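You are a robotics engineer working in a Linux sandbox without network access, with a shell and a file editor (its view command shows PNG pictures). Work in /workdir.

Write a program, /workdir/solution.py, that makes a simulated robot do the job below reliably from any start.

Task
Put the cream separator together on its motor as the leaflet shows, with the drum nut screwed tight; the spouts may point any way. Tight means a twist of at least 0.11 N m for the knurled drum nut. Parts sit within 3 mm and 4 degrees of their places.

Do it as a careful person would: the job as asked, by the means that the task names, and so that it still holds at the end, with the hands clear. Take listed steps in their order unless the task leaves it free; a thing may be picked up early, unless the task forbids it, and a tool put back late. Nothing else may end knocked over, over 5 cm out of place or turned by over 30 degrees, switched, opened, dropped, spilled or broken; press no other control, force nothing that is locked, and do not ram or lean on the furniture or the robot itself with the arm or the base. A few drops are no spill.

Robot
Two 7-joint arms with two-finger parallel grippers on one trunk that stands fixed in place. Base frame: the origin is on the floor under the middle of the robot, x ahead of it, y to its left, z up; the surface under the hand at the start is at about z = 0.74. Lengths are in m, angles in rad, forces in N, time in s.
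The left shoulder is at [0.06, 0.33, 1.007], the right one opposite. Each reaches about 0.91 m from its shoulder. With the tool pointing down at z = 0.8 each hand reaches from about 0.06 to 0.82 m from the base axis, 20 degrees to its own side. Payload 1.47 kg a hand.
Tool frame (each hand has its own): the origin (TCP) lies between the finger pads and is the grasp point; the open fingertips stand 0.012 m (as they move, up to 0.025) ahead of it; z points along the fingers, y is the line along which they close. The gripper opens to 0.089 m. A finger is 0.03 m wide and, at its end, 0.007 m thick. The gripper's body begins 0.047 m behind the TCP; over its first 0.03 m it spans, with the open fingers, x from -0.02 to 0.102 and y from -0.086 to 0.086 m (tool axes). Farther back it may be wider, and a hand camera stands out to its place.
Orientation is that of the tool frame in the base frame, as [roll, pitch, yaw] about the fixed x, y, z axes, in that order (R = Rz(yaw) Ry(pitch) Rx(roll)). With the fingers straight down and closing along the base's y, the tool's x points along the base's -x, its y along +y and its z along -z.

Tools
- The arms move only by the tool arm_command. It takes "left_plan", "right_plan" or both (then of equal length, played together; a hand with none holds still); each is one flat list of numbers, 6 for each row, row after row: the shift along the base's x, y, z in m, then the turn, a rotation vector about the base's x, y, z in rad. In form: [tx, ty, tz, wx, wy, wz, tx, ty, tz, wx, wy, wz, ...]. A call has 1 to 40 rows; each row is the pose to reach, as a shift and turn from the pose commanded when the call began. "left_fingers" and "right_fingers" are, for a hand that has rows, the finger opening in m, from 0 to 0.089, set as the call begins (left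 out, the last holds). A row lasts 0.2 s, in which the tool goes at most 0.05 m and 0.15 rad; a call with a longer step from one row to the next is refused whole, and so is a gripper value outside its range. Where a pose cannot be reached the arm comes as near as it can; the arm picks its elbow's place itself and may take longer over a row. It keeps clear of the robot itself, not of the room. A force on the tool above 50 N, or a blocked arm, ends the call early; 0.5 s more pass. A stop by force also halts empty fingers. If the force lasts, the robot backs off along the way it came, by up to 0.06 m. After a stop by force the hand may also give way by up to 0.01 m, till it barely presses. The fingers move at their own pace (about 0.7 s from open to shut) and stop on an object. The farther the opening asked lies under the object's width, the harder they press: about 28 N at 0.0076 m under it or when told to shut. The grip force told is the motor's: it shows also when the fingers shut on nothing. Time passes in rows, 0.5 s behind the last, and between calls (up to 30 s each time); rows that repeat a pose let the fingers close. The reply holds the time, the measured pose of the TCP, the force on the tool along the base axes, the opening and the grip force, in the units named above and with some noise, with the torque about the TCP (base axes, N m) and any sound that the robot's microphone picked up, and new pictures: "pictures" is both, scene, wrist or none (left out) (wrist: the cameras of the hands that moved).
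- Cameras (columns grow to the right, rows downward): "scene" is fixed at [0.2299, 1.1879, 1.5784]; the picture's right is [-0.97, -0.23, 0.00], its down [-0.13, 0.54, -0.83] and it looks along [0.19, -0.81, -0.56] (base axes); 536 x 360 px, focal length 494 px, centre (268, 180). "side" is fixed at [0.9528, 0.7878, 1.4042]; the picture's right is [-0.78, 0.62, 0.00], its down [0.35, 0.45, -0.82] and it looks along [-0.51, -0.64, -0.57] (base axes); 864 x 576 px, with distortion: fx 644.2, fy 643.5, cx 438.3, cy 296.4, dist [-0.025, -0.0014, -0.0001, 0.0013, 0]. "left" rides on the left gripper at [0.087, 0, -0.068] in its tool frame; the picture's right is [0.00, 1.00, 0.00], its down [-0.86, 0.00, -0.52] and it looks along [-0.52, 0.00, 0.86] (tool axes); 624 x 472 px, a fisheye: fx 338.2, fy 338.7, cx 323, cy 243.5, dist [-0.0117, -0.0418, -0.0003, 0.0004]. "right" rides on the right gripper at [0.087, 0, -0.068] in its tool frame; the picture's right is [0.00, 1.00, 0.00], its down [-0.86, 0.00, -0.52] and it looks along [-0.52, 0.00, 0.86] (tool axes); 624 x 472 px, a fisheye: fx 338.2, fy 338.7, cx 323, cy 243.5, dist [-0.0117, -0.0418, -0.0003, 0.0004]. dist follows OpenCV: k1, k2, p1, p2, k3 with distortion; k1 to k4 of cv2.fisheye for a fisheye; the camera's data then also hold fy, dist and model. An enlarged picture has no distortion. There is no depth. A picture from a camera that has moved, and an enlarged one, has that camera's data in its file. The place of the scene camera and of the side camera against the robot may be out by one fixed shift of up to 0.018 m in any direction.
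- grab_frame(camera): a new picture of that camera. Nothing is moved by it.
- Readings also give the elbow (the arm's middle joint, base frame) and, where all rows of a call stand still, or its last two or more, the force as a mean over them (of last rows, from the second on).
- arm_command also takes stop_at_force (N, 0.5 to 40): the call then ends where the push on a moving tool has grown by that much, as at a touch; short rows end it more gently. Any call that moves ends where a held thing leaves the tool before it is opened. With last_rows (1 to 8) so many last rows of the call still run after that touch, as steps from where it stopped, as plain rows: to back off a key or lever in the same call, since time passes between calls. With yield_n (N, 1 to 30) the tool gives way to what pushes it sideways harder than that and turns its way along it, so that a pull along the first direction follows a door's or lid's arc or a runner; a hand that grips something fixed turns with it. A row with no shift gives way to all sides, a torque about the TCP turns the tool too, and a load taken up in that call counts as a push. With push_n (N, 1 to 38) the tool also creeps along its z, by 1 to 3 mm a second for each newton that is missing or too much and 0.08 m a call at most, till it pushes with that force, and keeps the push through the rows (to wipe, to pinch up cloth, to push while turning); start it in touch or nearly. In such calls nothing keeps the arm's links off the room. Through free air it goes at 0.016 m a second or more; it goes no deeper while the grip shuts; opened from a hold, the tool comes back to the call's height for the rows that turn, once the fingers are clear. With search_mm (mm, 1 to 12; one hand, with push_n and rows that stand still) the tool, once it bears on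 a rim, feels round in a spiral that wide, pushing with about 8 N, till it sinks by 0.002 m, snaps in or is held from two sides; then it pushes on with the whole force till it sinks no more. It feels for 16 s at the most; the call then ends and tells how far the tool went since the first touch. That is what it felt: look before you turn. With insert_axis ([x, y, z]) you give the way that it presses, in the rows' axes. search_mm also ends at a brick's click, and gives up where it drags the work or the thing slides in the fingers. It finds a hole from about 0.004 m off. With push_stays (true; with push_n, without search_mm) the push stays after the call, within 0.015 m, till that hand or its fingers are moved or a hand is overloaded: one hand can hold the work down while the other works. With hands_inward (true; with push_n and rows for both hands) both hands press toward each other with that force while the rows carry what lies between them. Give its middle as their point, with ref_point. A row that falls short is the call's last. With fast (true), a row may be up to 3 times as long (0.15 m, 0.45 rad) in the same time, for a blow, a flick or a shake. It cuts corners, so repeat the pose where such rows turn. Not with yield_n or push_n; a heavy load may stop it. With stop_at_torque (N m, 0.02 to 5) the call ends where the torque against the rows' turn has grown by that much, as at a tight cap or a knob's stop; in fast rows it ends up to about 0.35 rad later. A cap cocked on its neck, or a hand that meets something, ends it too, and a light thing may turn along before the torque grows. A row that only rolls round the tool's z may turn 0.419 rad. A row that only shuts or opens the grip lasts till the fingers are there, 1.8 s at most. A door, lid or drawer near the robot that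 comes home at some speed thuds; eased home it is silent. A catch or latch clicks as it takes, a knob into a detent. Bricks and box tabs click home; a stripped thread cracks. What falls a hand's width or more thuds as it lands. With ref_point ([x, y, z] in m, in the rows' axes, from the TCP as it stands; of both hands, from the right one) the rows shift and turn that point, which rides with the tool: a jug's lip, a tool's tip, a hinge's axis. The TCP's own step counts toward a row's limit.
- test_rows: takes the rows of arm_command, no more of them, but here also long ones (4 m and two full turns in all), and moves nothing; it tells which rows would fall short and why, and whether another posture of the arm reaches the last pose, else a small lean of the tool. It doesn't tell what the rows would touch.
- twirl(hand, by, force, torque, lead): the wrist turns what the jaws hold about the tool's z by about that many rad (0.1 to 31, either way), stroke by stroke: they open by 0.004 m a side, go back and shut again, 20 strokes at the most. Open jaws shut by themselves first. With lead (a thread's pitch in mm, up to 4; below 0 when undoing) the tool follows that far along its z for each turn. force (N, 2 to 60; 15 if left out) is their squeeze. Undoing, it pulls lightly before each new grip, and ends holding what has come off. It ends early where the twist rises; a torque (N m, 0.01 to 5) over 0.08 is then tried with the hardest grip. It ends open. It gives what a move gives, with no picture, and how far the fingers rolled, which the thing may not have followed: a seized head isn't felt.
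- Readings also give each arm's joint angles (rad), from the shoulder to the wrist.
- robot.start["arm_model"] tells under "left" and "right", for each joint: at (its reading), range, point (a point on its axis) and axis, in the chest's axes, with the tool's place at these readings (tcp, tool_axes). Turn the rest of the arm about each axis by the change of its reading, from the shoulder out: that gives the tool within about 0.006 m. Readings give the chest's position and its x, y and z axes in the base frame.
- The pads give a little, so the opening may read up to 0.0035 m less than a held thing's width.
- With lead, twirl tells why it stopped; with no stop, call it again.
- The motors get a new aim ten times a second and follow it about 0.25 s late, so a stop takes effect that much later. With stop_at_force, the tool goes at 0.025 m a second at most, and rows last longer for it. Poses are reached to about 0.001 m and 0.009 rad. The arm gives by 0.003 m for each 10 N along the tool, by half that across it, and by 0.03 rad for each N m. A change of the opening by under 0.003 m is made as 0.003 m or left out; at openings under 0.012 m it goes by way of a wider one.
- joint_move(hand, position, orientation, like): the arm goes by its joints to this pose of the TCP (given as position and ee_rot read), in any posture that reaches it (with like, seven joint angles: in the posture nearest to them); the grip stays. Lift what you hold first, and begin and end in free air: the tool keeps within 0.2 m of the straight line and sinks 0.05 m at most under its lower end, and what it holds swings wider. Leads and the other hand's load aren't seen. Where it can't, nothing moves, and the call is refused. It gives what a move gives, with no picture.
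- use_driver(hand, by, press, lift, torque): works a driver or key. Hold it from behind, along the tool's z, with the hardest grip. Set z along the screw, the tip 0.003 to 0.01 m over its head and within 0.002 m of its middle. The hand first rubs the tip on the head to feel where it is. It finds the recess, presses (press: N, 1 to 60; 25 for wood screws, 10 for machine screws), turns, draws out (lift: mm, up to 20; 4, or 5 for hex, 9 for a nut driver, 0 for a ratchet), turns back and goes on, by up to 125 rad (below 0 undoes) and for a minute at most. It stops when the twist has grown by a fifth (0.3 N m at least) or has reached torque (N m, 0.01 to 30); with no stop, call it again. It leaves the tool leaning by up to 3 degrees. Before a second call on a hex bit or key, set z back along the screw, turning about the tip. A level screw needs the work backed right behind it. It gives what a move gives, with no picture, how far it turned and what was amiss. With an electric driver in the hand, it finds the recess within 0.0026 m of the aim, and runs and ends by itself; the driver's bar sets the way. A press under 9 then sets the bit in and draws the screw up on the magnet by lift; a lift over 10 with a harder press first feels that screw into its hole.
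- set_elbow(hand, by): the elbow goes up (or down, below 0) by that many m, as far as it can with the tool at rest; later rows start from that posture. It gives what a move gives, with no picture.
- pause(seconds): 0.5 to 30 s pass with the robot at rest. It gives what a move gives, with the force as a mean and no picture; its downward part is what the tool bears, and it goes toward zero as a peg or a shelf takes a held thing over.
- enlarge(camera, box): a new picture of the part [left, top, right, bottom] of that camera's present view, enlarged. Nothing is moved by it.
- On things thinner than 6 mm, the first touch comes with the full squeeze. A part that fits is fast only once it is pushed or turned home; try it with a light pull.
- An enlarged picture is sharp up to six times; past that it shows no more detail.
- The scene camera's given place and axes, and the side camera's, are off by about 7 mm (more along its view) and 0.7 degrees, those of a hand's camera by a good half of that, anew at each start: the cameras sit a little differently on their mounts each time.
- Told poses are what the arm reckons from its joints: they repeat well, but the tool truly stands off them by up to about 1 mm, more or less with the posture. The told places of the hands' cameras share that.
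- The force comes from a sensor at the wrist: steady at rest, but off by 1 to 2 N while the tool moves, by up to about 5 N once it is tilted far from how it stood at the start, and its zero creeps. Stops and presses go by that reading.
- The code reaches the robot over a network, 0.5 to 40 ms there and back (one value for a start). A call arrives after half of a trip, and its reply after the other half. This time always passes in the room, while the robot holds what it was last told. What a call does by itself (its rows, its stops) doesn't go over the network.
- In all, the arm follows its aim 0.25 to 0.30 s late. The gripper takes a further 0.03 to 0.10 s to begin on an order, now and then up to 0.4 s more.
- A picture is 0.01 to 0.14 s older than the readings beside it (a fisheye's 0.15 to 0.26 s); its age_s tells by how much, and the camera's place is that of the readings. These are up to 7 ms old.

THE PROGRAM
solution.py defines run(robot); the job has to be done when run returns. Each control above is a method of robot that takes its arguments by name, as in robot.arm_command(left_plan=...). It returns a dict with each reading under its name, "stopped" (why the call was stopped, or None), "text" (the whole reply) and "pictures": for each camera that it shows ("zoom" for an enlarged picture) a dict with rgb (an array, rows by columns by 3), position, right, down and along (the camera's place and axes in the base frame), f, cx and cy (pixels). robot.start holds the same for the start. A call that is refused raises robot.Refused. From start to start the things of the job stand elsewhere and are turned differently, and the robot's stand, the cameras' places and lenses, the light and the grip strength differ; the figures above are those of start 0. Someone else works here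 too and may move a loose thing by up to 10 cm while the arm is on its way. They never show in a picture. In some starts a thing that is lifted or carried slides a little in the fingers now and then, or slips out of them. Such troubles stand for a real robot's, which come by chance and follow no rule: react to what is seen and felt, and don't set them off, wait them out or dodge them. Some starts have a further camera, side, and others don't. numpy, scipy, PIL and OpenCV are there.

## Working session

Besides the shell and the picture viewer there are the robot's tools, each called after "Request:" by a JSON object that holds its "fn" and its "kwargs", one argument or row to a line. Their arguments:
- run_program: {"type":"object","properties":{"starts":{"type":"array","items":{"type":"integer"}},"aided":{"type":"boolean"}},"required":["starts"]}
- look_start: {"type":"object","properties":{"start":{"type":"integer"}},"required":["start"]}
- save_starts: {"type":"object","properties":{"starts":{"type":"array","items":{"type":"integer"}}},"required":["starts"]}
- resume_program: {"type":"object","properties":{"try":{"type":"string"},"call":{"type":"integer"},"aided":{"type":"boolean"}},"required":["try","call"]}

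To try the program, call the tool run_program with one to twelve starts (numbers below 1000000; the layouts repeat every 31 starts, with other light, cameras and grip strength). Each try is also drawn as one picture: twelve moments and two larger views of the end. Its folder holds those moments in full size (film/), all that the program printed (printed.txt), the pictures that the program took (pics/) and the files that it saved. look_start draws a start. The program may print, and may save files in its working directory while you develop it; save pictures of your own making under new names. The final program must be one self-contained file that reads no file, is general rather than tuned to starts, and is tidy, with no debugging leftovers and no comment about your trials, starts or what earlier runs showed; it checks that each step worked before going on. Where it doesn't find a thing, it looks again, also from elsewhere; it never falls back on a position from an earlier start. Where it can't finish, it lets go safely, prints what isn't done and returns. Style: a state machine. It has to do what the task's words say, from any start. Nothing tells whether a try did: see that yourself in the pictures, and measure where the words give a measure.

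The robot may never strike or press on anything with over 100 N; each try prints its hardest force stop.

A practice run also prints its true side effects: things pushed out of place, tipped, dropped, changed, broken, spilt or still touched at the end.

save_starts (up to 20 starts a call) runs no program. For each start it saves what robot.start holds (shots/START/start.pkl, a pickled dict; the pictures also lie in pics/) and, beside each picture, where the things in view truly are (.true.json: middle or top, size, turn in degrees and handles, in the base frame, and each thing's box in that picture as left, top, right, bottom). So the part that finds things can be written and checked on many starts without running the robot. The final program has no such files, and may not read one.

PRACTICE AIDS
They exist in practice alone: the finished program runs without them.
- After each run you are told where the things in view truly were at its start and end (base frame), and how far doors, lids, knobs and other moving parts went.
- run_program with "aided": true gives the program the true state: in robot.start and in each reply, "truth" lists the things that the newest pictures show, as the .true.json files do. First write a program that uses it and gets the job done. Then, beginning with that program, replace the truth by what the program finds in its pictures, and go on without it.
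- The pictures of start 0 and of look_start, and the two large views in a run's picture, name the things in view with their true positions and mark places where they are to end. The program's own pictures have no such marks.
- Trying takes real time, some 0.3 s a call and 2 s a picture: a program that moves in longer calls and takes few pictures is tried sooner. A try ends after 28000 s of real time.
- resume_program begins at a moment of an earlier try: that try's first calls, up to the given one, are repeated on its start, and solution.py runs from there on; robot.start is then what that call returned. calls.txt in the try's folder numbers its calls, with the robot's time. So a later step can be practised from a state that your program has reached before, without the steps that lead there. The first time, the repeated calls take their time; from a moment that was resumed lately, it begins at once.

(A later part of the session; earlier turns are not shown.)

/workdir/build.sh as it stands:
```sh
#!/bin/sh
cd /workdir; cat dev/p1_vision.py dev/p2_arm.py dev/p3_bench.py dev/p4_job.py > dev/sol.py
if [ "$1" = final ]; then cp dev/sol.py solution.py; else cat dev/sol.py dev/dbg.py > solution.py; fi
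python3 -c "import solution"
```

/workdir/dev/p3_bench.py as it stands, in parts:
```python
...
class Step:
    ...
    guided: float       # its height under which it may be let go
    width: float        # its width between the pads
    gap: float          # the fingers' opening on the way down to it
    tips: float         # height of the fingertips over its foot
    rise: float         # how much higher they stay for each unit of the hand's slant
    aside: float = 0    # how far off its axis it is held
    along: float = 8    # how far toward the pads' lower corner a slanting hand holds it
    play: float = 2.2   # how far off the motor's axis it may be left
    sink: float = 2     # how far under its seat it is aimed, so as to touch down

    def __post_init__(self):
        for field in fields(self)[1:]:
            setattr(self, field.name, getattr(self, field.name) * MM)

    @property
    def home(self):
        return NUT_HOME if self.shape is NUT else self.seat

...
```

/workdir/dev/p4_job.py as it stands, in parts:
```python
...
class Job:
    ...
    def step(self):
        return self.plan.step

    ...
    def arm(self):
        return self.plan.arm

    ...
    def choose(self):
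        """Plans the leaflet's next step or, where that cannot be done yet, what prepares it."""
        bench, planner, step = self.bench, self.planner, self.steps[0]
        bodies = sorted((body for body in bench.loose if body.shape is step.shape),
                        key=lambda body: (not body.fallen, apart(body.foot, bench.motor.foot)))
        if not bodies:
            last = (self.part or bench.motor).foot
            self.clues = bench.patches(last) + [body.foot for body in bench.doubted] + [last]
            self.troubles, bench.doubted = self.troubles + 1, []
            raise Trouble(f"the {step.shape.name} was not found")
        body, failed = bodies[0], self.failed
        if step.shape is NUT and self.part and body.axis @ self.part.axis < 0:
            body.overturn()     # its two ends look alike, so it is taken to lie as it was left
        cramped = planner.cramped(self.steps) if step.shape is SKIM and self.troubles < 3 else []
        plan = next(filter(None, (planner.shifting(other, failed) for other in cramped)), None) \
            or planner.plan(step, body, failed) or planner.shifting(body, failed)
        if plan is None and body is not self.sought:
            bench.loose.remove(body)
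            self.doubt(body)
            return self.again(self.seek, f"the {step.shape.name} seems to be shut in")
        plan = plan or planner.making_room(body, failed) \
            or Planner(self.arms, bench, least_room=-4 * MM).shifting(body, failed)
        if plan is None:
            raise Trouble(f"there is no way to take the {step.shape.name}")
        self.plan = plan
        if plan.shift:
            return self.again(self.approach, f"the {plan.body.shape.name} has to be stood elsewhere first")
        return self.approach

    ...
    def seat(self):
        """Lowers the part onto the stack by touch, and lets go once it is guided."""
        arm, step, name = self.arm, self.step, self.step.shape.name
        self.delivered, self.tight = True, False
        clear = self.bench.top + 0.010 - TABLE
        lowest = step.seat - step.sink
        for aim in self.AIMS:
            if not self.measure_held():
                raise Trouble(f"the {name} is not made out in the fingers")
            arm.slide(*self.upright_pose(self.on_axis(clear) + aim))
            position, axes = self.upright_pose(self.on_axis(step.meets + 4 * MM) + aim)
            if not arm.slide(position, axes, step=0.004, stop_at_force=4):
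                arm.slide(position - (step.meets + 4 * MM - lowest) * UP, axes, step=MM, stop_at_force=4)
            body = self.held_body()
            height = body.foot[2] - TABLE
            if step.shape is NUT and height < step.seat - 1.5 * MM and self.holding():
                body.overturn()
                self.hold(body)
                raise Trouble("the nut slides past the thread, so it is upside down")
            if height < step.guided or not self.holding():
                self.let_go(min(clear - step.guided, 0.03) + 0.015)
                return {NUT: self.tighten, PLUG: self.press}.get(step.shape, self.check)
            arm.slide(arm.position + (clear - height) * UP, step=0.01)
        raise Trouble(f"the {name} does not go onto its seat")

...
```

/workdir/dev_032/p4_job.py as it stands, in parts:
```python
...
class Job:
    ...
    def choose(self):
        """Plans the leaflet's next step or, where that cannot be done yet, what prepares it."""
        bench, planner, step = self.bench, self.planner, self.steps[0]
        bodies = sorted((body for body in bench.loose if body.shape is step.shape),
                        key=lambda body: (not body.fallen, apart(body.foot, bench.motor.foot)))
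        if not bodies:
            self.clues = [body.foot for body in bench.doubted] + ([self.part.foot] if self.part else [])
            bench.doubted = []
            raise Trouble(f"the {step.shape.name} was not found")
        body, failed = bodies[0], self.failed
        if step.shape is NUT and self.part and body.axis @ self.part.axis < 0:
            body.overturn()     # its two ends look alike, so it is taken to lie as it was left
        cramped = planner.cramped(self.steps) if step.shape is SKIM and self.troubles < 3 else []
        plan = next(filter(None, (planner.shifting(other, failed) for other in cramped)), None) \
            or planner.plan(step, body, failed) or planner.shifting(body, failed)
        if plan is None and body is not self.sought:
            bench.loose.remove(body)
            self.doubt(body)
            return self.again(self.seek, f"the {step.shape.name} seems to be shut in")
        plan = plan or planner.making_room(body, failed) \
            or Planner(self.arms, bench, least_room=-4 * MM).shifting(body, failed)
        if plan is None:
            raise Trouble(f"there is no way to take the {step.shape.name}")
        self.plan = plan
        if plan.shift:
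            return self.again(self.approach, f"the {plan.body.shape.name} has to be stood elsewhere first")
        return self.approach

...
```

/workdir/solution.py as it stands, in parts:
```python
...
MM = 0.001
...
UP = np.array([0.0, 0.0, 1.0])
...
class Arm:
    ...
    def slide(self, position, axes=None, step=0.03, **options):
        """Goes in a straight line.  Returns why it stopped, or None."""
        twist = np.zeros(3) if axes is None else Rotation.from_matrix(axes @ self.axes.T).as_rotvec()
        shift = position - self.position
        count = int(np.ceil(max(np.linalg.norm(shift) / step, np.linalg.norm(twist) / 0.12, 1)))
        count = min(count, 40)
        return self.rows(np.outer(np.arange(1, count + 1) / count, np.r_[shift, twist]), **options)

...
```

Request:
{"fn": "resume_program", "kwargs": {
  "try": "032_start241",
  "call": 464,
  "aided": true
}}

```text
start 241: the program ran to its end; ended at 1224 s after 242 calls; force stops 0; side effects: none; picture: runs/040_start241/film.png
truly, at the start (base frame, m): drum base middle [0.419, 0.234, 0.778], turned 59.0 degrees; drum cone middle [0.297, 0.338, 0.752], turned -16.0 degrees; drum cone middle [0.532, 0.379, 0.752], turned -110.0 degrees; drum cone middle [0.604, 0.19, 0.752], turned -131.0 degrees; drum hood middle [0.639, 0.399, 0.768], turned -46.0 degrees; skim milk spout middle [0.428, 0.558, 0.756], turned 12.0 degrees; cream spout middle [0.337, -0.094, 0.756], turned 133.0 degrees; float chamber middle [0.372, -0.366, 0.757], turned -101.0 degrees; float middle [0.612, -0.147, 0.746], turned 83.0 degrees; milk hopper middle [0.581, -0.305, 0.769], turned -178.0 degrees; hopper plug middle [0.633, 0.073, 0.772], turned 138.0 degrees; knurled drum nut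 middle [0.388, 0.397, 0.746], turned -138.0 degrees; round block middle [0.535, -0.08, 0.75], turned -90.0 degrees; separator leaflet middle [0.795, 0.1, 0.873], turned -94.0 degrees
truly, at the end (base frame, m): drum base middle [0.435, 0.075, 0.842], turned 36.0 degrees; drum cone middle [0.436, 0.075, 0.836], turned -36.0 degrees; drum cone middle [0.436, 0.075, 0.846], turned -140.0 degrees; drum cone middle [0.436, 0.075, 0.826], turned -153.0 degrees; drum hood middle [0.436, 0.076, 0.84], turned -72.0 degrees; skim milk spout middle [0.462, 0.054, 0.842], turned -37.0 degrees; cream spout middle [0.421, 0.095, 0.868], turned 125.0 degrees; float chamber middle [0.435, 0.076, 0.895], turned -81.0 degrees; float middle [0.434, 0.076, 0.894], turned 93.0 degrees; milk hopper middle [0.435, 0.076, 0.935], turned -167.0 degrees; hopper plug middle [0.436, 0.076, 0.949], turned -18.0 degrees; knurled drum nut middle [0.435, 0.075, 0.875], turned 169.0 degrees; round block middle [0.535, -0.08, 0.75], turned -90.0 degrees
choose: the hopper plug was not found
seek: None None true [ 606. -251.] foot 731 tilt 85 yaw -14.0
seek: None None true [ 606. -251.] foot 731 tilt 85 yaw -14.0
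seek: None None true [ 606. -251.] foot 731 tilt 85 yaw -14.0
seek: hopper plug [463.7 184.4 804.7] tilt 148.6 sc 0.62 [471. 169. 777.] true [ 606. -251.] foot 731 tilt 85 yaw -14.0
choose: there is no way to take the hopper plug
seek: None None true [ 606. -251.] foot 731 tilt 85 yaw -14.0
seek: None None true [ 606. -251.] foot 731 tilt 85 yaw -14.0
seek: hopper plug [ 595.6 -281.1  746.2] tilt 85.7 sc 0.82 [ 606. -251.  749.] true [ 606. -251.] foot 731 tilt 85 yaw -14.0
the hopper plug has to be stood elsewhere first
REFUSED [148] joint_move was refused: it found no way there; nothing moved
END t 1224 cpu 171
```

```bash
cd /workdir && ./build.sh final && cat runs/040_start241/full.txt | cut -c1-220 | tail -60
```

```text
== survey hopper plug call 0 t 794 cpu 1
   round block [535.1 -79.  740. ] tilt 0.0 sc 0.94 true [535. -80.] foot 740 tilt 0 yaw -90.0
   sides [-0.62  0.63] back [0.15 0.15 0.42 0.42 0.42 0.26 0.26 0.27 0.27 0.35 0.42 0.42 0.42 0.15]
choose: the hopper plug was not found
== recover hopper plug call 38 t 844 cpu 26
== survey hopper plug call 38 t 844 cpu 26
   round block [535.2 -79.3 740. ] tilt 0.0 sc 0.88 true [535. -80.] foot 740 tilt 0 yaw -90.0
   sides [-0.62  0.62] back [0.15 0.15 0.42 0.42 0.42 0.26 0.26 0.27 0.27 0.28 0.42 0.42 0.42 0.15]
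== seek hopper plug call 50 t 866 cpu 30
seek: None None true [ 606. -251.] foot 731 tilt 85 yaw -14.0
== seek hopper plug call 61 t 884 cpu 57
seek: None None true [ 606. -251.] foot 731 tilt 85 yaw -14.0
== seek hopper plug call 72 t 926 cpu 81
seek: None None true [ 606. -251.] foot 731 tilt 85 yaw -14.0
== seek hopper plug call 83 t 965 cpu 101
seek: hopper plug [463.7 184.4 804.7] tilt 148.6 sc 0.62 [471. 169. 777.] true [ 606. -251.] foot 731 tilt 85 yaw -14.0
choose: there is no way to take the hopper plug
== recover hopper plug call 87 t 989 cpu 112
== survey hopper plug call 87 t 989 cpu 112
   round block [535.4 -78.8 740. ] tilt 0.0 sc 0.88 true [535. -80.] foot 740 tilt 0 yaw -90.0
   sides [-0.62  0.62] back [0.15 0.15 0.42 0.42 0.42 0.26 0.26 0.27 0.27 0.28 0.42 0.42 0.42 0.15]
== seek hopper plug call 99 t 1012 cpu 117
seek: None None true [ 606. -251.] foot 731 tilt 85 yaw -14.0
== seek hopper plug call 110 t 1030 cpu 130
seek: None None true [ 606. -251.] foot 731 tilt 85 yaw -14.0
== seek hopper plug call 121 t 1059 cpu 148
seek: hopper plug [ 595.6 -281.1  746.2] tilt 85.7 sc 0.82 [ 606. -251.  749.] true [ 606. -251.] foot 731 tilt 85 yaw -14.0
the hopper plug has to be stood elsewhere first
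   plan right lean -0.5 side 0 phi 1.2 1.2
== approach hopper plug call 132 t 1092 cpu 166
   found sc 0.81 hopper plug [ 595.4 -282.   745.1] tilt 84.2 sc 0.81 true [ 606. -251.] foot 731 tilt 85 yaw -14.0
== set_down hopper plug call 144 t 1124 cpu 167
   held hopper plug [ 595.1 -282.4  831.3] tilt 84.9 sc 0.92 slid(tool) [-0.64 -0.26 -1.28] open 21.6 true [ 605. -252.] foot 816 tilt 85 yaw -13.0
REFUSED [148] joint_move was refused: it found no way there; nothing moved
   from [0.003, 0.333, 0.003, 2.046, -0.67, 0.391, -0.237] [0.6626, -0.3403, 0.874] to [-0.34  0.04  0.    2.78 -0.95 -0.76  0.34] [ 0.51 -0.29  0.92]
   trace right 149 [ 640. -342.  873.] off [-0.1  0.3  0.7] 0.005 [-0.04  0.26 -0.04  2.24 -0.69  0.09 -0.13]
   trace right 150 [ 605. -333.  880.] off [ 0.  -0.4 -0.7] 0.003 [-0.15  0.18  0.01  2.44 -0.64 -0.19 -0.1 ]
   trace right 151 [ 560. -315.  895.] off [-0.   0.5  1.2] 0.003 [-0.48  0.11  0.24  2.6  -0.86 -0.45  0.16]
   trace right 152 [ 508. -293.  920.] off [ 0.2 -0.3 -1.2] 0.004 [-0.55  0.04  0.21  2.79 -0.94 -0.75  0.32]
   held hopper plug [ 524.2 -285.6  790.4] tilt 0.2 sc 0.92 slid(tool) [-0.15  0.41 -1.21] open 21.6 true [ 525. -286.] foot 791 tilt 0 yaw -25.0
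   let go at hopper plug [ 525.2 -284.7  739.6] tilt 0.1 sc 0.00 seat 740
   plan right lean 0 side 0 phi 0.4 0.5
== approach hopper plug call 160 t 1144 cpu 168
   found sc 0.85 hopper plug [ 524.5 -285.   739.5] tilt 0.0 sc 0.00 true [ 526. -284.] foot 740 tilt 0 yaw -25.0
   held hopper plug [434.7  74.7 985. ] tilt 0.8 sc 0.84 slid(tool) [ 0.19 -0.26 -1.09] open 21.6 true [436.  75.] foot 984 tilt 1 yaw -18.0
   let go at hopper plug [434.2  75.4 928.4] tilt 0.3 sc 0.00 seat 917
== press hopper plug call 181 t 1170 cpu 169
   seen hopper plug [435.2  77.1 927.6] tilt 0.6 sc 0.86 err [-0.55  1.2  -0.74] true [435.  76.] foot 928 tilt 1 yaw -18.0
   seen hopper plug [437.3  76.3 915.7] tilt 2.7 sc 0.83 err [ 1.54  0.41 -1.04] true [435.  76.] foot 916 tilt 0 yaw -18.0
== centre hopper plug call 213 t 1200 cpu 170
   let go at hopper plug [436.3  76.1 915.6] tilt 2.7 sc 0.00 seat 917
   seen hopper plug [434.9  77.7 916.2] tilt 0.2 sc 0.87 err [-0.86  1.85 -0.49] true [435.  77.] foot 916 tilt 0 yaw -18.0
== centre hopper plug call 224 t 1211 cpu 171
   let go at hopper plug [436.1  76.8 916. ] tilt 0.1 sc 0.00 seat 917
   seen hopper plug [436.1  77.1 916.2] tilt 0.2 sc 0.89 err [ 0.33  1.19 -0.53] true [436.  76.] foot 916 tilt 0 yaw -18.0
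== finish  call 235 t 1222 cpu 171
END t 1224 cpu 171
```

```bash
cd /workdir && python3 - <<'EOF'
p='dev/p4_job.py'; s=open(p).read()
s=s.replace('''            self.troubles, bench.doubted = self.troubles + 1, []
''','''            bench.doubted = []
            self.troubles += 1      # the search of the whole table counts as a try of its own
''')
s=s.replace('''        lowest = step.seat - step.sink
''','')
s=s.replace('''                arm.slide(position - (step.meets + 4 * MM - lowest) * UP, axes, step=MM, stop_at_force=4)
''','''                depth = step.meets + 4 * MM - (step.seat - step.sink)
                arm.slide(position - depth * UP, axes, step=MM, stop_at_force=4)
''')
open(p,'w').write(s)
p='dev/p3_bench.py'; s=open(p).read()
s=s.replace("    sink: float = 2     # how far under its seat it is aimed, so as to touch down\n","    sink: float = 2     # how far under its seat it is aimed at most; below 0 where the fingers cannot follow it\n")
open(p,'w').write(s)
EOF
./build.sh final && awk 'length>120' solution.py | wc -l; grep -nEi "debug|dbg|run 0|start [0-9]|trial|truth|open\(|pickle" solution.py; python3 -m pyflakes solution.py 2>/dev/null; diff dev/solution_032.py solution.py; cp solution.py dev/solution_041.py
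```

```text
0
1038a1039,1043
>     def patches(self, near):
>         """Places from which close looks take in the whole table, the one nearest to `near` last."""
>         places = self.motor.foot + grid([-0.11, 0.13], span(0.48, 0.24), [0])
>         return sorted(places, key=lambda place: -apart(place, near))
> 
1139a1145
>     sink: float = 2     # how far under its seat it is aimed at most; below 0 where the fingers cannot follow it
1200c1206
<     Step(NUT, 139, 140, 140.5, 31, 50, 3, 6),
---
>     Step(NUT, 139, 140, 140.5, 31, 50, 3, 6, sink=5),
1204,1205c1210,1211
<     Step(FLOAT, 148, 169, 171.5, 57, 75, 5.5, 2, play=0.8),
<     Step(HOPPER, 166, 172, 169.5, 21.4, 40, 12.5, 7, play=1.3),
---
>     Step(FLOAT, 148, 169, 171.5, 57, 75, 5.5, 2, play=0.8, sink=-21),
>     Step(HOPPER, 166, 172, 169.5, 21.4, 40, 12.5, 7, play=1.3, sink=0),
1778c1784,1785
<             self.clues = [body.foot for body in bench.doubted] + ([self.part.foot] if self.part else [])
---
>             last = (self.part or bench.motor).foot
>             self.clues = bench.patches(last) + [body.foot for body in bench.doubted] + [last]
1779a1787
>             self.troubles += 1      # the search of the whole table counts as a try of its own
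1843d1850
<         lowest = {FLOAT: step.meets, NUT: step.seat - 5 * MM}.get(step.shape, step.seat - 2 * MM)
1850c1857,1858
<                 arm.slide(position - (step.meets + 4 * MM - lowest) * UP, axes, step=MM, stop_at_force=4)
---
>                 depth = step.meets + 4 * MM - (step.seat - step.sink)
>                 arm.slide(position - depth * UP, axes, step=MM, stop_at_force=4)
```

Request:
{"fn": "run_program", "kwargs": {
  "starts": [279,280,281,283,284,285,286,303,304,306,307,309],
  "aided": false
}}

```text
start 279: the program ran to its end; ended at 767 s after 468 calls; force stops 0; side effects: none; picture: runs/041_start279/film.png
truly, at the start (base frame, m): drum base middle [0.727, -0.027, 0.778], turned -53.0 degrees; drum cone middle [0.448, 0.264, 0.752], turned -35.0 degrees; drum cone middle [0.461, 0.11, 0.752], turned 16.0 degrees; drum cone middle [0.401, 0.467, 0.752], turned 80.0 degrees; drum hood middle [0.707, 0.204, 0.768], turned 34.0 degrees; skim milk spout middle [0.595, 0.454, 0.756], turned 10.0 degrees; cream spout middle [0.475, -0.152, 0.756], turned 159.0 degrees; float chamber middle [0.441, -0.344, 0.757], turned -83.0 degrees; float middle [0.775, -0.246, 0.746], turned -176.0 degrees; milk hopper middle [0.638, -0.35, 0.769], turned -85.0 degrees; hopper plug middle [0.609, -0.179, 0.772], turned -76.0 degrees; knurled drum nut middle [0.544, 0.17, 0.746], turned 121.0 degrees
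truly, at the end (base frame, m): drum base middle [0.586, 0.025, 0.842], turned -55.0 degrees; drum cone middle [0.586, 0.025, 0.836], turned -51.0 degrees; drum cone middle [0.586, 0.025, 0.826], turned -14.0 degrees; drum cone middle [0.586, 0.025, 0.846], turned 48.0 degrees; drum hood middle [0.586, 0.025, 0.84], turned 20.0 degrees; skim milk spout middle [0.619, 0.025, 0.842], turned 2.0 degrees; cream spout middle [0.564, 0.036, 0.868], turned 154.0 degrees; float chamber middle [0.585, 0.027, 0.895], turned -81.0 degrees; float middle [0.585, 0.026, 0.894], turned -168.0 degrees; milk hopper middle [0.586, 0.026, 0.935], turned -84.0 degrees; hopper plug middle [0.586, 0.026, 0.948], turned -74.0 degrees; knurled drum nut middle [0.586, 0.025, 0.875], turned 124.0 degrees; round block middle [0.685, -0.13, 0.75], turned -90.0 degrees
grip: the skim milk spout is no longer between the fingers

start 280: the program ran to its end; ended at 724 s after 440 calls; force stops 0; side effects: none; picture: runs/041_start280/film.png
truly, at the start (base frame, m): drum base middle [0.443, 0.094, 0.778], turned -78.0 degrees; drum cone middle [0.479, 0.2, 0.752], turned -176.0 degrees; drum cone middle [0.386, 0.374, 0.752], turned 33.0 degrees; drum cone middle [0.572, 0.289, 0.752], turned 100.0 degrees; drum hood middle [0.611, 0.11, 0.768], turned -175.0 degrees; skim milk spout middle [0.702, 0.293, 0.756], turned -83.0 degrees; cream spout middle [0.423, -0.16, 0.756], turned -92.0 degrees; float chamber middle [0.607, -0.347, 0.757], turned -11.0 degrees; float middle [0.554, -0.18, 0.746], turned -125.0 degrees; milk hopper middle [0.801, -0.318, 0.769], turned -159.0 degrees; hopper plug middle [0.732, 0.054, 0.772], turned -178.0 degrees; knurled drum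 nut middle [0.465, 0.315, 0.746], turned -91.0 degrees; round block middle [0.685, -0.18, 0.75], turned -90.0 degrees
truly, at the end (base frame, m): drum base middle [0.585, -0.025, 0.842], turned -102.0 degrees; drum cone middle [0.585, -0.026, 0.826], turned 162.0 degrees; drum cone middle [0.585, -0.026, 0.846], turned 5.0 degrees; drum cone middle [0.586, -0.026, 0.836], turned 83.0 degrees; drum hood middle [0.586, -0.026, 0.84], turned 168.0 degrees; skim milk spout middle [0.613, -0.044, 0.842], turned -34.0 degrees; cream spout middle [0.562, -0.026, 0.868], turned -176.0 degrees; float chamber middle [0.586, -0.025, 0.895], turned -14.0 degrees; float middle [0.585, -0.025, 0.894], turned -131.0 degrees; milk hopper middle [0.585, -0.025, 0.935], turned -148.0 degrees; hopper plug middle [0.586, -0.025, 0.948], turned 170.0 degrees; knurled drum nut middle [0.585, -0.025, 0.875], turned -103.0 degrees; round block middle [0.685, -0.18, 0.75], turned -90.0 degrees
grip: the skim milk spout is no longer between the fingers
the float is not down on its seat
regrip: the fingers met something on the way down to the float

start 281: the program ran to its end; ended at 654 s after 401 calls; force stops 0; side effects: none; picture: runs/041_start281/film.png
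truly, at the start (base frame, m): drum base middle [0.769, 0.091, 0.778], turned -65.0 degrees; drum cone middle [0.555, 0.246, 0.752], turned 179.0 degrees; drum cone middle [0.44, 0.35, 0.752], turned 20.0 degrees; drum cone middle [0.445, 0.116, 0.752], turned 3.0 degrees; drum hood middle [0.655, 0.098, 0.768], turned -100.0 degrees; skim milk spout middle [0.753, 0.25, 0.756], turned 28.0 degrees; cream spout middle [0.442, -0.172, 0.756], turned 80.0 degrees; float chamber middle [0.481, -0.423, 0.757], turned 2.0 degrees; float middle [0.413, 0.021, 0.746], turned -93.0 degrees; milk hopper middle [0.672, -0.38, 0.769], turned -24.0 degrees; hopper plug middle [0.758, -0.062, 0.772], turned 123.0 degrees; knurled drum nut middle [0.577, 0.33, 0.746], turned 110.0 degrees; round block middle [0.685, -0.18, 0.75], turned -90.0 degrees
truly, at the end (base frame, m): drum base middle [0.585, -0.025, 0.842], turned -79.0 degrees; drum cone middle [0.586, -0.026, 0.836], turned 156.0 degrees; drum cone middle [0.586, -0.026, 0.846], turned 2.0 degrees; drum cone middle [0.585, -0.026, 0.826], turned -15.0 degrees; drum hood middle [0.586, -0.026, 0.84], turned -111.0 degrees; skim milk spout middle [0.612, -0.005, 0.842], turned 37.0 degrees; cream spout middle [0.593, -0.002, 0.868], turned 74.0 degrees; float chamber middle [0.586, -0.025, 0.895], turned 8.0 degrees; float middle [0.586, -0.025, 0.894], turned -85.0 degrees; milk hopper middle [0.586, -0.024, 0.935], turned -24.0 degrees; hopper plug middle [0.586, -0.024, 0.948], turned 115.0 degrees; knurled drum nut middle [0.585, -0.025, 0.875], turned 101.0 degrees; round block middle [0.685, -0.18, 0.75], turned -90.0 degrees

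start 283: the program ran to its end; ended at 688 s after 411 calls; force stops 1, the hardest at 51 N; side effects: none; picture: runs/041_start283/film.png
truly, at the start (base frame, m): drum base middle [0.466, 0.21, 0.778], turned 107.0 degrees; drum cone middle [0.487, 0.431, 0.752], turned 176.0 degrees; drum cone middle [0.364, 0.329, 0.752], turned -102.0 degrees; drum cone middle [0.379, 0.023, 0.752], turned 117.0 degrees; drum hood middle [0.725, 0.143, 0.768], turned 145.0 degrees; skim milk spout middle [0.669, 0.371, 0.756], turned -150.0 degrees; cream spout middle [0.355, -0.111, 0.756], turned -168.0 degrees; float chamber middle [0.419, -0.3, 0.757], turned -29.0 degrees; float middle [0.581, 0.216, 0.746], turned 169.0 degrees; milk hopper middle [0.6, -0.232, 0.769], turned -9.0 degrees; hopper plug middle [0.646, -0.012, 0.772], turned 166.0 degrees; knurled drum nut middle [0.317, 0.406, 0.746], turned 105.0 degrees; round block middle [0.635, -0.08, 0.75], turned -90.0 degrees
truly, at the end (base frame, m): drum base middle [0.536, 0.075, 0.842], turned 104.0 degrees; drum cone middle [0.536, 0.076, 0.846], turned 159.0 degrees; drum cone middle [0.536, 0.076, 0.836], turned -104.0 degrees; drum cone middle [0.536, 0.076, 0.826], turned 108.0 degrees; drum hood middle [0.536, 0.076, 0.84], turned 140.0 degrees; skim milk spout middle [0.502, 0.079, 0.842], turned 172.0 degrees; cream spout middle [0.512, 0.071, 0.868], turned -169.0 degrees; float chamber middle [0.534, 0.076, 0.895], turned -57.0 degrees; float middle [0.537, 0.075, 0.894], turned 44.0 degrees; milk hopper middle [0.535, 0.076, 0.935], turned -63.0 degrees; hopper plug middle [0.536, 0.075, 0.949], turned 112.0 degrees; knurled drum nut middle [0.536, 0.075, 0.875],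 turned 97.0 degrees; round block middle [0.635, -0.08, 0.75], turned -90.0 degrees

start 284: the program ran to its end; ended at 688 s after 415 calls; force stops 0; side effects: none; picture: runs/041_start284/film.png
truly, at the start (base frame, m): drum base middle [0.529, 0.164, 0.778], turned -129.0 degrees; drum cone middle [0.753, 0.127, 0.752], turned -124.0 degrees; drum cone middle [0.426, -0.017, 0.752], turned -71.0 degrees; drum cone middle [0.401, 0.17, 0.752], turned -166.0 degrees; drum hood middle [0.765, 0.02, 0.768], turned 69.0 degrees; skim milk spout middle [0.614, 0.371, 0.756], turned -67.0 degrees; cream spout middle [0.476, -0.166, 0.756], turned -175.0 degrees; float chamber middle [0.45, -0.374, 0.757], turned -102.0 degrees; float middle [0.737, -0.102, 0.746], turned -65.0 degrees; milk hopper middle [0.649, -0.335, 0.769], turned -180.0 degrees; hopper plug middle [0.779, -0.202, 0.772], turned 101.0 degrees; knurled drum nut middle [0.427, 0.249, 0.746], turned -72.0 degrees; round block middle [0.685, -0.18, 0.75], turned -90.0 degrees
truly, at the end (base frame, m): drum base middle [0.585, -0.025, 0.842], turned -146.0 degrees; drum cone middle [0.586, -0.026, 0.836], turned -143.0 degrees; drum cone middle [0.586, -0.025, 0.826], turned -82.0 degrees; drum cone middle [0.585, -0.026, 0.846], turned 164.0 degrees; drum hood middle [0.586, -0.026, 0.84], turned 42.0 degrees; skim milk spout middle [0.553, -0.016, 0.842], turned 165.0 degrees; cream spout middle [0.562, -0.03, 0.868], turned -166.0 degrees; float chamber middle [0.585, -0.024, 0.895], turned -100.0 degrees; float middle [0.585, -0.025, 0.894], turned -54.0 degrees; milk hopper middle [0.586, -0.025, 0.935], turned 176.0 degrees; hopper plug middle [0.586, -0.024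, 0.949], turned 103.0 degrees; knurled drum nut middle [0.585, -0.025, 0.875], turned -88.0 degrees; round block middle [0.685, -0.18, 0.75], turned -90.0 degrees

start 285: the program ran to its end; ended at 680 s after 414 calls; force stops 0; side effects: none; picture: runs/041_start285/film.png
truly, at the start (base frame, m): drum base middle [0.42, 0.229, 0.778], turned -71.0 degrees; drum cone middle [0.444, -0.007, 0.752], turned 62.0 degrees; drum cone middle [0.505, 0.338, 0.752], turned 95.0 degrees; drum cone middle [0.597, 0.322, 0.752], turned -45.0 degrees; drum hood middle [0.598, 0.169, 0.768], turned -87.0 degrees; skim milk spout middle [0.756, 0.363, 0.756], turned 115.0 degrees; cream spout middle [0.491, -0.174, 0.756], turned -73.0 degrees; float chamber middle [0.507, -0.446, 0.757], turned 53.0 degrees; float middle [0.703, 0.138, 0.746], turned -167.0 degrees; milk hopper middle [0.741, -0.354, 0.769], turned 95.0 degrees; hopper plug middle [0.69, -0.055, 0.772], turned 130.0 degrees; knurled drum nut middle [0.463, 0.12, 0.746], turned -112.0 degrees; round block middle [0.685, -0.13, 0.75], turned -90.0 degrees
truly, at the end (base frame, m): drum base middle [0.586, 0.025, 0.842], turned -86.0 degrees; drum cone middle [0.586, 0.025, 0.826], turned 34.0 degrees; drum cone middle [0.586, 0.025, 0.846], turned 79.0 degrees; drum cone middle [0.586, 0.025, 0.836], turned -58.0 degrees; drum hood middle [0.586, 0.025, 0.84], turned -99.0 degrees; skim milk spout middle [0.569, 0.055, 0.842], turned 117.0 degrees; cream spout middle [0.583, 0.002, 0.868], turned -95.0 degrees; float chamber middle [0.584, 0.025, 0.895], turned 67.0 degrees; float middle [0.584, 0.025, 0.894], turned 177.0 degrees; milk hopper middle [0.585, 0.024, 0.935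], turned 97.0 degrees; hopper plug middle [0.585, 0.024, 0.949], turned 122.0 degrees; knurled drum nut middle [0.586, 0.025, 0.875], turned -145.0 degrees; round block middle [0.685, -0.13, 0.75], turned -90.0 degrees

start 286: the program ran to its end; ended at 716 s after 434 calls; force stops 0; side effects: none; picture: runs/041_start286/film.png
truly, at the start (base frame, m): drum base middle [0.421, 0.098, 0.778], turned -73.0 degrees; drum cone middle [0.525, 0.449, 0.752], turned 108.0 degrees; drum cone middle [0.513, 0.622, 0.752], turned 118.0 degrees; drum cone middle [0.602, 0.285, 0.752], turned 153.0 degrees; drum hood middle [0.764, 0.214, 0.768], turned 87.0 degrees; skim milk spout middle [0.702, 0.499, 0.756], turned 51.0 degrees; cream spout middle [0.452, -0.106, 0.756], turned -106.0 degrees; float chamber middle [0.54, -0.318, 0.757], turned 148.0 degrees; float middle [0.61, -0.033, 0.746], turned -101.0 degrees; milk hopper middle [0.724, -0.177, 0.769], turned -4.0 degrees; hopper plug middle [0.48, 0.19, 0.772], turned -16.0 degrees; knurled drum nut middle [0.414, 0.197, 0.746], turned 142.0 degrees; round block middle [0.685, -0.03, 0.75], turned -90.0 degrees
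truly, at the end (base frame, m): drum base middle [0.586, 0.125, 0.842], turned -95.0 degrees; drum cone middle [0.586, 0.125, 0.836], turned 85.0 degrees; drum cone middle [0.586, 0.125, 0.846], turned 77.0 degrees; drum cone middle [0.586, 0.126, 0.826], turned 136.0 degrees; drum hood middle [0.586, 0.125, 0.84], turned 56.0 degrees; skim milk spout middle [0.606, 0.151, 0.842], turned 51.0 degrees; cream spout middle [0.565, 0.111, 0.868], turned -148.0 degrees; float chamber middle [0.585, 0.125, 0.895], turned 170.0 degrees; float middle [0.585, 0.125, 0.894], turned -140.0 degrees; milk hopper middle [0.585, 0.126, 0.935], turned 6.0 degrees; hopper plug middle [0.585, 0.126, 0.949], turned -88.0 degrees; knurled drum nut middle [0.586, 0.125, 0.875], turned 112.0 degrees
approach: the drum base is not under the hand

start 303: the program ran to its end; ended at 713 s after 423 calls; force stops 0; side effects: none; picture: runs/041_start303/film.png
truly, at the start (base frame, m): drum base middle [0.419, 0.234, 0.778], turned 59.0 degrees; drum cone middle [0.297, 0.338, 0.752], turned -16.0 degrees; drum cone middle [0.532, 0.379, 0.752], turned -110.0 degrees; drum cone middle [0.604, 0.19, 0.752], turned -131.0 degrees; drum hood middle [0.639, 0.399, 0.768], turned -46.0 degrees; skim milk spout middle [0.428, 0.558, 0.756], turned 12.0 degrees; cream spout middle [0.337, -0.094, 0.756], turned 133.0 degrees; float chamber middle [0.372, -0.366, 0.757], turned -101.0 degrees; float middle [0.612, -0.147, 0.746], turned 83.0 degrees; milk hopper middle [0.581, -0.305, 0.769], turned -178.0 degrees; hopper plug middle [0.633, 0.073, 0.772], turned 138.0 degrees; knurled drum nut middle [0.388, 0.397, 0.746], turned -138.0 degrees; round block middle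 [0.535, -0.08, 0.75], turned -90.0 degrees
truly, at the end (base frame, m): drum base middle [0.435, 0.075, 0.842], turned 38.0 degrees; drum cone middle [0.435, 0.076, 0.836], turned -37.0 degrees; drum cone middle [0.435, 0.076, 0.846], turned -135.0 degrees; drum cone middle [0.436, 0.076, 0.826], turned -155.0 degrees; drum hood middle [0.436, 0.076, 0.84], turned -70.0 degrees; skim milk spout middle [0.462, 0.055, 0.842], turned -36.0 degrees; cream spout middle [0.421, 0.095, 0.868], turned 126.0 degrees; float chamber middle [0.434, 0.075, 0.895], turned -99.0 degrees; float middle [0.435, 0.075, 0.894], turned 59.0 degrees; milk hopper middle [0.435, 0.075, 0.935], turned -167.0 degrees; hopper plug middle [0.435, 0.074, 0.948], turned 128.0 degrees; knurled drum nut middle [0.435, 0.075, 0.875], turned -163.0 degrees; round block middle [0.535, -0.08, 0.75], turned -90.0 degrees

start 304: the program ran to its end; ended at 739 s after 432 calls; force stops 0; side effects: none; picture: runs/041_start304/film.png
truly, at the start (base frame, m): drum base middle [0.453, 0.239, 0.778], turned -23.0 degrees; drum cone middle [0.327, 0.262, 0.752], turned -23.0 degrees; drum cone middle [0.487, 0.456, 0.752], turned -161.0 degrees; drum cone middle [0.434, 0.36, 0.752], turned 30.0 degrees; drum hood middle [0.648, 0.272, 0.768], turned -76.0 degrees; skim milk spout middle [0.658, 0.465, 0.756], turned -119.0 degrees; cream spout middle [0.393, 0.053, 0.756], turned 109.0 degrees; float chamber middle [0.382, -0.277, 0.757], turned 1.0 degrees; float middle [0.657, -0.108, 0.746], turned -10.0 degrees; milk hopper middle [0.616, -0.304, 0.769], turned -97.0 degrees; hopper plug middle [0.728, 0.183, 0.772], turned 134.0 degrees; knurled drum nut middle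 [0.45, 0.574, 0.746], turned -84.0 degrees; round block middle [0.635, -0.03, 0.75], turned -90.0 degrees
truly, at the end (base frame, m): drum base middle [0.535, 0.125, 0.842], turned -37.0 degrees; drum cone middle [0.536, 0.126, 0.826], turned -50.0 degrees; drum cone middle [0.536, 0.126, 0.846], turned 177.0 degrees; drum cone middle [0.536, 0.126, 0.836], turned 2.0 degrees; drum hood middle [0.536, 0.126, 0.84], turned -94.0 degrees; skim milk spout middle [0.545, 0.094, 0.842], turned -71.0 degrees; cream spout middle [0.528, 0.148, 0.868], turned 107.0 degrees; float chamber middle [0.534, 0.126, 0.895], turned 1.0 degrees; float middle [0.534, 0.126, 0.894], turned -18.0 degrees; milk hopper middle [0.534, 0.126, 0.935], turned -90.0 degrees; hopper plug middle [0.534, 0.126, 0.948], turned 123.0 degrees; knurled drum nut middle [0.535, 0.125, 0.875], turned -118.0 degrees
approach: the drum base is not under the hand

start 306: the program ran to its end; ended at 743 s after 433 calls; force stops 0; side effects: none; picture: runs/041_start306/film.png
truly, at the start (base frame, m): drum base middle [0.562, 0.319, 0.778], turned 175.0 degrees; drum cone middle [0.386, 0.368, 0.752], turned -84.0 degrees; drum cone middle [0.373, 0.577, 0.752], turned -28.0 degrees; drum cone middle [0.377, 0.259, 0.752], turned 125.0 degrees; drum hood middle [0.382, 0.148, 0.768], turned -136.0 degrees; skim milk spout middle [0.593, 0.555, 0.756], turned 28.0 degrees; cream spout middle [0.417, -0.042, 0.756], turned -33.0 degrees; float chamber middle [0.419, -0.33, 0.757], turned 163.0 degrees; float middle [0.702, -0.117, 0.746], turned 165.0 degrees; milk hopper middle [0.613, -0.273, 0.769], turned -23.0 degrees; hopper plug middle [0.457, -0.168, 0.772],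 turned 37.0 degrees; knurled drum nut middle [0.627, 0.239, 0.746], turned -17.0 degrees; separator leaflet middle [0.802, 0.219, 0.873], turned -91.0 degrees
truly, at the end (base frame, m): drum base middle [0.535, 0.125, 0.842], turned 128.0 degrees; drum cone middle [0.536, 0.126, 0.836], turned -103.0 degrees; drum cone middle [0.536, 0.126, 0.846], turned -78.0 degrees; drum cone middle [0.536, 0.126, 0.826], turned 91.0 degrees; drum hood middle [0.536, 0.126, 0.84], turned -152.0 degrees; skim milk spout middle [0.568, 0.132, 0.842], turned 14.0 degrees; cream spout middle [0.556, 0.113, 0.868], turned -30.0 degrees; float chamber middle [0.534, 0.125, 0.895], turned 172.0 degrees; float middle [0.535, 0.125, 0.894], turned 172.0 degrees; milk hopper middle [0.535, 0.124, 0.935], turned -19.0 degrees; hopper plug middle [0.535, 0.124, 0.949], turned 49.0 degrees; knurled drum nut middle [0.535, 0.125, 0.875], turned -85.0 degrees
carry: stopped (left hand): the held thing left the tool; the commanded pose is now the measured one

start 307: the program ran to its end; ended at 972 s after 531 calls; force stops 0; side effects: none; picture: runs/041_start307/film.png
truly, at the start (base frame, m): drum base middle [0.443, 0.366, 0.778], turned 4.0 degrees; drum cone middle [0.433, 0.143, 0.752], turned 121.0 degrees; drum cone middle [0.535, 0.195, 0.752], turned -66.0 degrees; drum cone middle [0.742, 0.061, 0.752], turned 30.0 degrees; drum hood middle [0.543, 0.067, 0.768], turned -176.0 degrees; skim milk spout middle [0.717, 0.303, 0.756], turned 127.0 degrees; cream spout middle [0.463, -0.213, 0.756], turned -64.0 degrees; float chamber middle [0.429, -0.449, 0.757], turned 173.0 degrees; float middle [0.402, -0.005, 0.746], turned -121.0 degrees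; milk hopper middle [0.66, -0.485, 0.769], turned 88.0 degrees; hopper plug middle [0.707, -0.377, 0.772], turned 57.0 degrees; knurled drum nut middle [0.664, 0.09, 0.746], turned 12.0 degrees
truly, at the end (base frame, m): drum base middle [0.585, -0.075, 0.842], turned -62.0 degrees; drum cone middle [0.585, -0.076, 0.846], turned 60.0 degrees; drum cone middle [0.585, -0.076, 0.836], turned -132.0 degrees; drum cone middle [0.586, -0.076, 0.826], turned 5.0 degrees; drum hood middle [0.586, -0.076, 0.84], turned 10.0 degrees; skim milk spout middle [0.573, -0.043, 0.842], turned 112.0 degrees; cream spout middle [0.591, -0.098, 0.868], turned -75.0 degrees; float chamber middle [0.585, -0.076, 0.895], turned -177.0 degrees; float middle [0.585, -0.074, 0.894], turned -125.0 degrees; milk hopper middle [0.585, -0.075, 0.935], turned 94.0 degrees; hopper plug middle [0.586, -0.075, 0.949], turned 52.0 degrees; knurled drum nut middle [0.585, -0.075, 0.875], turned -5.0 degrees; round block middle [0.685, -0.23, 0.75], turned -90.0 degrees
approach: the drum base is not under the hand
carry: stopped (left hand): the held thing left the tool; the commanded pose is now the measured one
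carry: stopped (right hand): the held thing left the tool; the commanded pose is now the measured one
the drum hood has to be stood elsewhere first

start 309: the program ran to its end; ended at 739 s after 444 calls; force stops 0; side effects: none; picture: runs/041_start309/film.png
truly, at the start (base frame, m): drum base middle [0.699, 0.025, 0.778], turned 26.0 degrees; drum cone middle [0.506, 0.221, 0.752], turned 173.0 degrees; drum cone middle [0.41, 0.149, 0.752], turned -6.0 degrees; drum cone middle [0.429, 0.398, 0.752], turned 28.0 degrees; drum hood middle [0.682, 0.209, 0.768], turned -153.0 degrees; skim milk spout middle [0.689, 0.442, 0.756], turned 115.0 degrees; cream spout middle [0.457, -0.08, 0.756], turned 107.0 degrees; float chamber middle [0.424, -0.311, 0.757], turned -42.0 degrees; float middle [0.738, -0.097, 0.746], turned -53.0 degrees; milk hopper middle [0.633, -0.276, 0.769], turned 173.0 degrees; hopper plug middle [0.338, 0.032, 0.772], turned 36.0 degrees; knurled drum nut middle [0.423, 0.306, 0.746], turned 118.0 degrees; round block middle [0.635, -0.08, 0.75], turned -90.0 degrees
truly, at the end (base frame, m): drum base middle [0.536, 0.075, 0.842], turned 15.0 degrees; drum cone middle [0.536, 0.076, 0.836], turned 166.0 degrees; drum cone middle [0.536, 0.076, 0.826], turned -32.0 degrees; drum cone middle [0.536, 0.076, 0.846], turned 15.0 degrees; drum hood middle [0.536, 0.076, 0.84], turned -162.0 degrees; skim milk spout middle [0.522, 0.105, 0.842], turned 114.0 degrees; cream spout middle [0.536, 0.099, 0.868], turned 89.0 degrees; float chamber middle [0.534, 0.075, 0.895], turned -38.0 degrees; float middle [0.534, 0.075, 0.894], turned -50.0 degrees; milk hopper middle [0.534, 0.075, 0.935], turned 173.0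 degrees; hopper plug middle [0.534, 0.075, 0.949], turned 37.0 degrees; knurled drum nut middle [0.536, 0.075, 0.875], turned 109.0 degrees; round block middle [0.635, -0.08, 0.75], turned -90.0 degrees
grip: the fingers met something on the way down to the skim milk spout
```

```bash
cd /workdir && cmp solution.py dev/solution_041.py && echo same; cat runs/041_start283/printed.txt; awk '{printf "%s:%s:%s ", $1,$2,$4}' runs/041_start283/calls.txt | cut -c1-9000 | fold -w 220 | tail -24; head -3 runs/041_start283/calls.txt; grep -i -E "stop|force" runs/041_start283/calls.txt | head
```

```text
same
4:238.7:joint_move 155:239.6:joint_move 156:240.6:pause 157:240.6:grab_frame 158:240.9:enlarge 159:241.9:arm_command 160:243.9:arm_command 161:244.9:pause 162:245.0:enlarge 163:246.7:arm_command 164:247.9:arm_command 165
:248.9:joint_move 166:250.5:joint_move 167:251.6:pause 168:251.6:enlarge 169:252.7:arm_command 170:256.1:arm_command 171:261.9:arm_command 172:262.8:arm_command 173:263.8:arm_command 174:264.9:pause 175:264.9:enlarge 176
:266.7:arm_command 177:269.1:joint_move 178:270.2:pause 179:270.2:grab_frame 180:270.3:enlarge 181:272.1:arm_command 182:275.8:arm_command 183:276.9:pause 184:276.9:enlarge 185:278.3:arm_command 186:279.8:arm_command 187
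:282.7:joint_move 188:283.8:pause 189:283.8:enlarge 190:285.7:arm_command 191:286.7:arm_command 192:289.0:arm_command 193:290.0:arm_command 194:290.9:arm_command 195:293.1:joint_move 196:294.5:arm_command 197:296.6:joint
_move 198:298.6:joint_move 199:299.6:arm_command 200:300.6:pause 201:305.0:arm_command 202:306.0:pause 203:306.8:arm_command 204:307.8:pause 205:308.6:arm_command 206:309.6:pause 207:310.4:arm_command 208:311.4:pause 209
:312.2:arm_command 210:313.2:pause 211:314.2:arm_command 212:316.7:joint_move 213:320.2:arm_command 214:361.6:twirl 215:362.4:arm_command 216:412.1:twirl 217:412.9:arm_command 218:450.1:twirl 219:451.1:arm_command 220:45
2.2:arm_command 221:453.2:pause 222:453.3:enlarge 223:456.8:joint_move 224:458.8:joint_move 225:460.0:arm_command 226:461.9:joint_move 227:463.8:joint_move 228:464.9:pause 229:464.9:grab_frame 230:465.1:enlarge 231:466.1
:arm_command 232:469.7:arm_command 233:470.7:pause 234:470.8:enlarge 235:472.0:arm_command 236:473.5:arm_command 237:474.5:joint_move 238:476.0:joint_move 239:477.1:pause 240:477.1:enlarge 241:478.3:arm_command 242:481.9
:arm_command 243:485.2:arm_command 244:486.1:arm_command 245:487.3:arm_command 246:488.3:pause 247:488.4:enlarge 248:491.1:joint_move 249:492.0:arm_command 250:493.3:joint_move 251:494.3:pause 252:494.4:grab_frame 253:49
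4.6:enlarge 254:495.7:arm_command 255:499.0:arm_command 256:500.1:pause 257:500.1:enlarge 258:501.3:arm_command 259:502.9:arm_command 260:503.8:joint_move 261:505.9:joint_move 262:506.9:pause 263:507.0:enlarge 264:508.3:
arm_command 265:510.4:arm_command 266:513.6:arm_command 267:514.6:arm_command 268:515.5:arm_command 269:516.6:pause 270:516.6:enlarge 271:518.8:arm_command 272:521.8:joint_move 273:522.8:pause 274:522.9:grab_frame 275:52
3.0:enlarge 276:524.1:arm_command 277:527.5:arm_command 278:528.5:pause 279:528.6:enlarge 280:530.4:arm_command 281:531.8:arm_command 282:533.5:joint_move 283:536.4:joint_move 284:537.4:pause 285:537.5:enlarge 286:538.6:
arm_command 287:540.4:arm_command 288:543.4:arm_command 289:544.3:arm_command 290:545.3:arm_command 291:546.3:pause 292:546.4:enlarge 293:549.1:joint_move 294:550.3:arm_command 295:553.3:joint_move 296:554.3:pause 297:55
4.3:grab_frame 298:554.5:enlarge 299:555.5:arm_command 300:559.1:arm_command 301:560.1:pause 302:560.2:enlarge 303:562.1:arm_command 304:563.7:arm_command 305:565.1:joint_move 306:567.5:joint_move 307:568.4:joint_move 30
8:569.4:pause 309:569.5:enlarge 310:570.5:arm_command 311:571.7:arm_command 312:573.3:arm_command 313:574.3:arm_command 314:575.0:arm_command 315:576.1:pause 316:576.1:enlarge 317:577.6:joint_move 318:579.0:arm_command 3
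19:579.8:arm_command 320:584.3:arm_command 321:585.0:arm_command 322:585.8:arm_command 323:586.8:arm_command 324:588.1:arm_command 325:589.2:pause 326:589.2:enlarge 327:591.6:joint_move 328:592.7:arm_command 329:594.6:jo
int_move 330:595.6:pause 331:595.7:grab_frame 332:595.9:enlarge 333:597.0:arm_command 334:600.4:arm_command 335:601.5:pause 336:601.5:enlarge 337:602.9:arm_command 338:604.4:arm_command 339:605.8:joint_move 340:608.0:joi
nt_move 341:609.6:joint_move 342:610.6:pause 343:610.7:enlarge 344:612.0:arm_command 345:612.9:arm_command 346:615.7:arm_command 347:616.7:arm_command 348:617.8:arm_command 349:618.9:pause 350:618.9:enlarge 351:621.1:arm
_command 352:622.0:joint_move 353:624.0:joint_move 354:625.2:joint_move 355:626.3:pause 356:626.3:grab_frame 357:626.6:enlarge 358:627.8:arm_command 359:629.8:arm_command 360:630.8:pause 361:630.8:enlarge 362:632.3:arm_c
ommand 363:633.6:arm_command 364:634.9:joint_move 365:636.0:joint_move 366:637.0:joint_move 367:638.0:pause 368:638.1:enlarge 369:639.2:arm_command 370:642.0:arm_command 371:644.7:arm_command 372:645.6:arm_command 373:64
6.6:arm_command 374:649.3:joint_move 375:652.0:joint_move 376:653.0:pause 377:653.1:enlarge 378:655.6:arm_command 379:656.4:arm_command 380:657.4:pause 381:659.8:arm_command 382:660.6:arm_command 383:661.4:arm_command 38
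4:662.1:arm_command 385:662.9:arm_command 386:663.6:arm_command 387:664.4:arm_command 388:665.2:arm_command 389:666.0:arm_command 390:666.7:arm_command 391:667.5:arm_command 392:668.3:arm_command 393:669.0:arm_command 39
4:669.8:arm_command 395:670.9:arm_command 396:671.9:arm_command 397:673.1:arm_command 398:674.1:pause 399:674.2:enlarge 400:675.3:arm_command 401:676.0:arm_command 402:678.6:arm_command 403:679.6:pause 404:679.7:enlarge 
405:681.1:arm_command 406:682.2:arm_command 407:683.2:arm_command 408:684.2:arm_command 409:685.2:pause 410:685.3:enlarge 411:687.5:joint_move 
1 0.1 s grab_frame
2 0.1 s grab_frame
3 1.7 s arm_command
```

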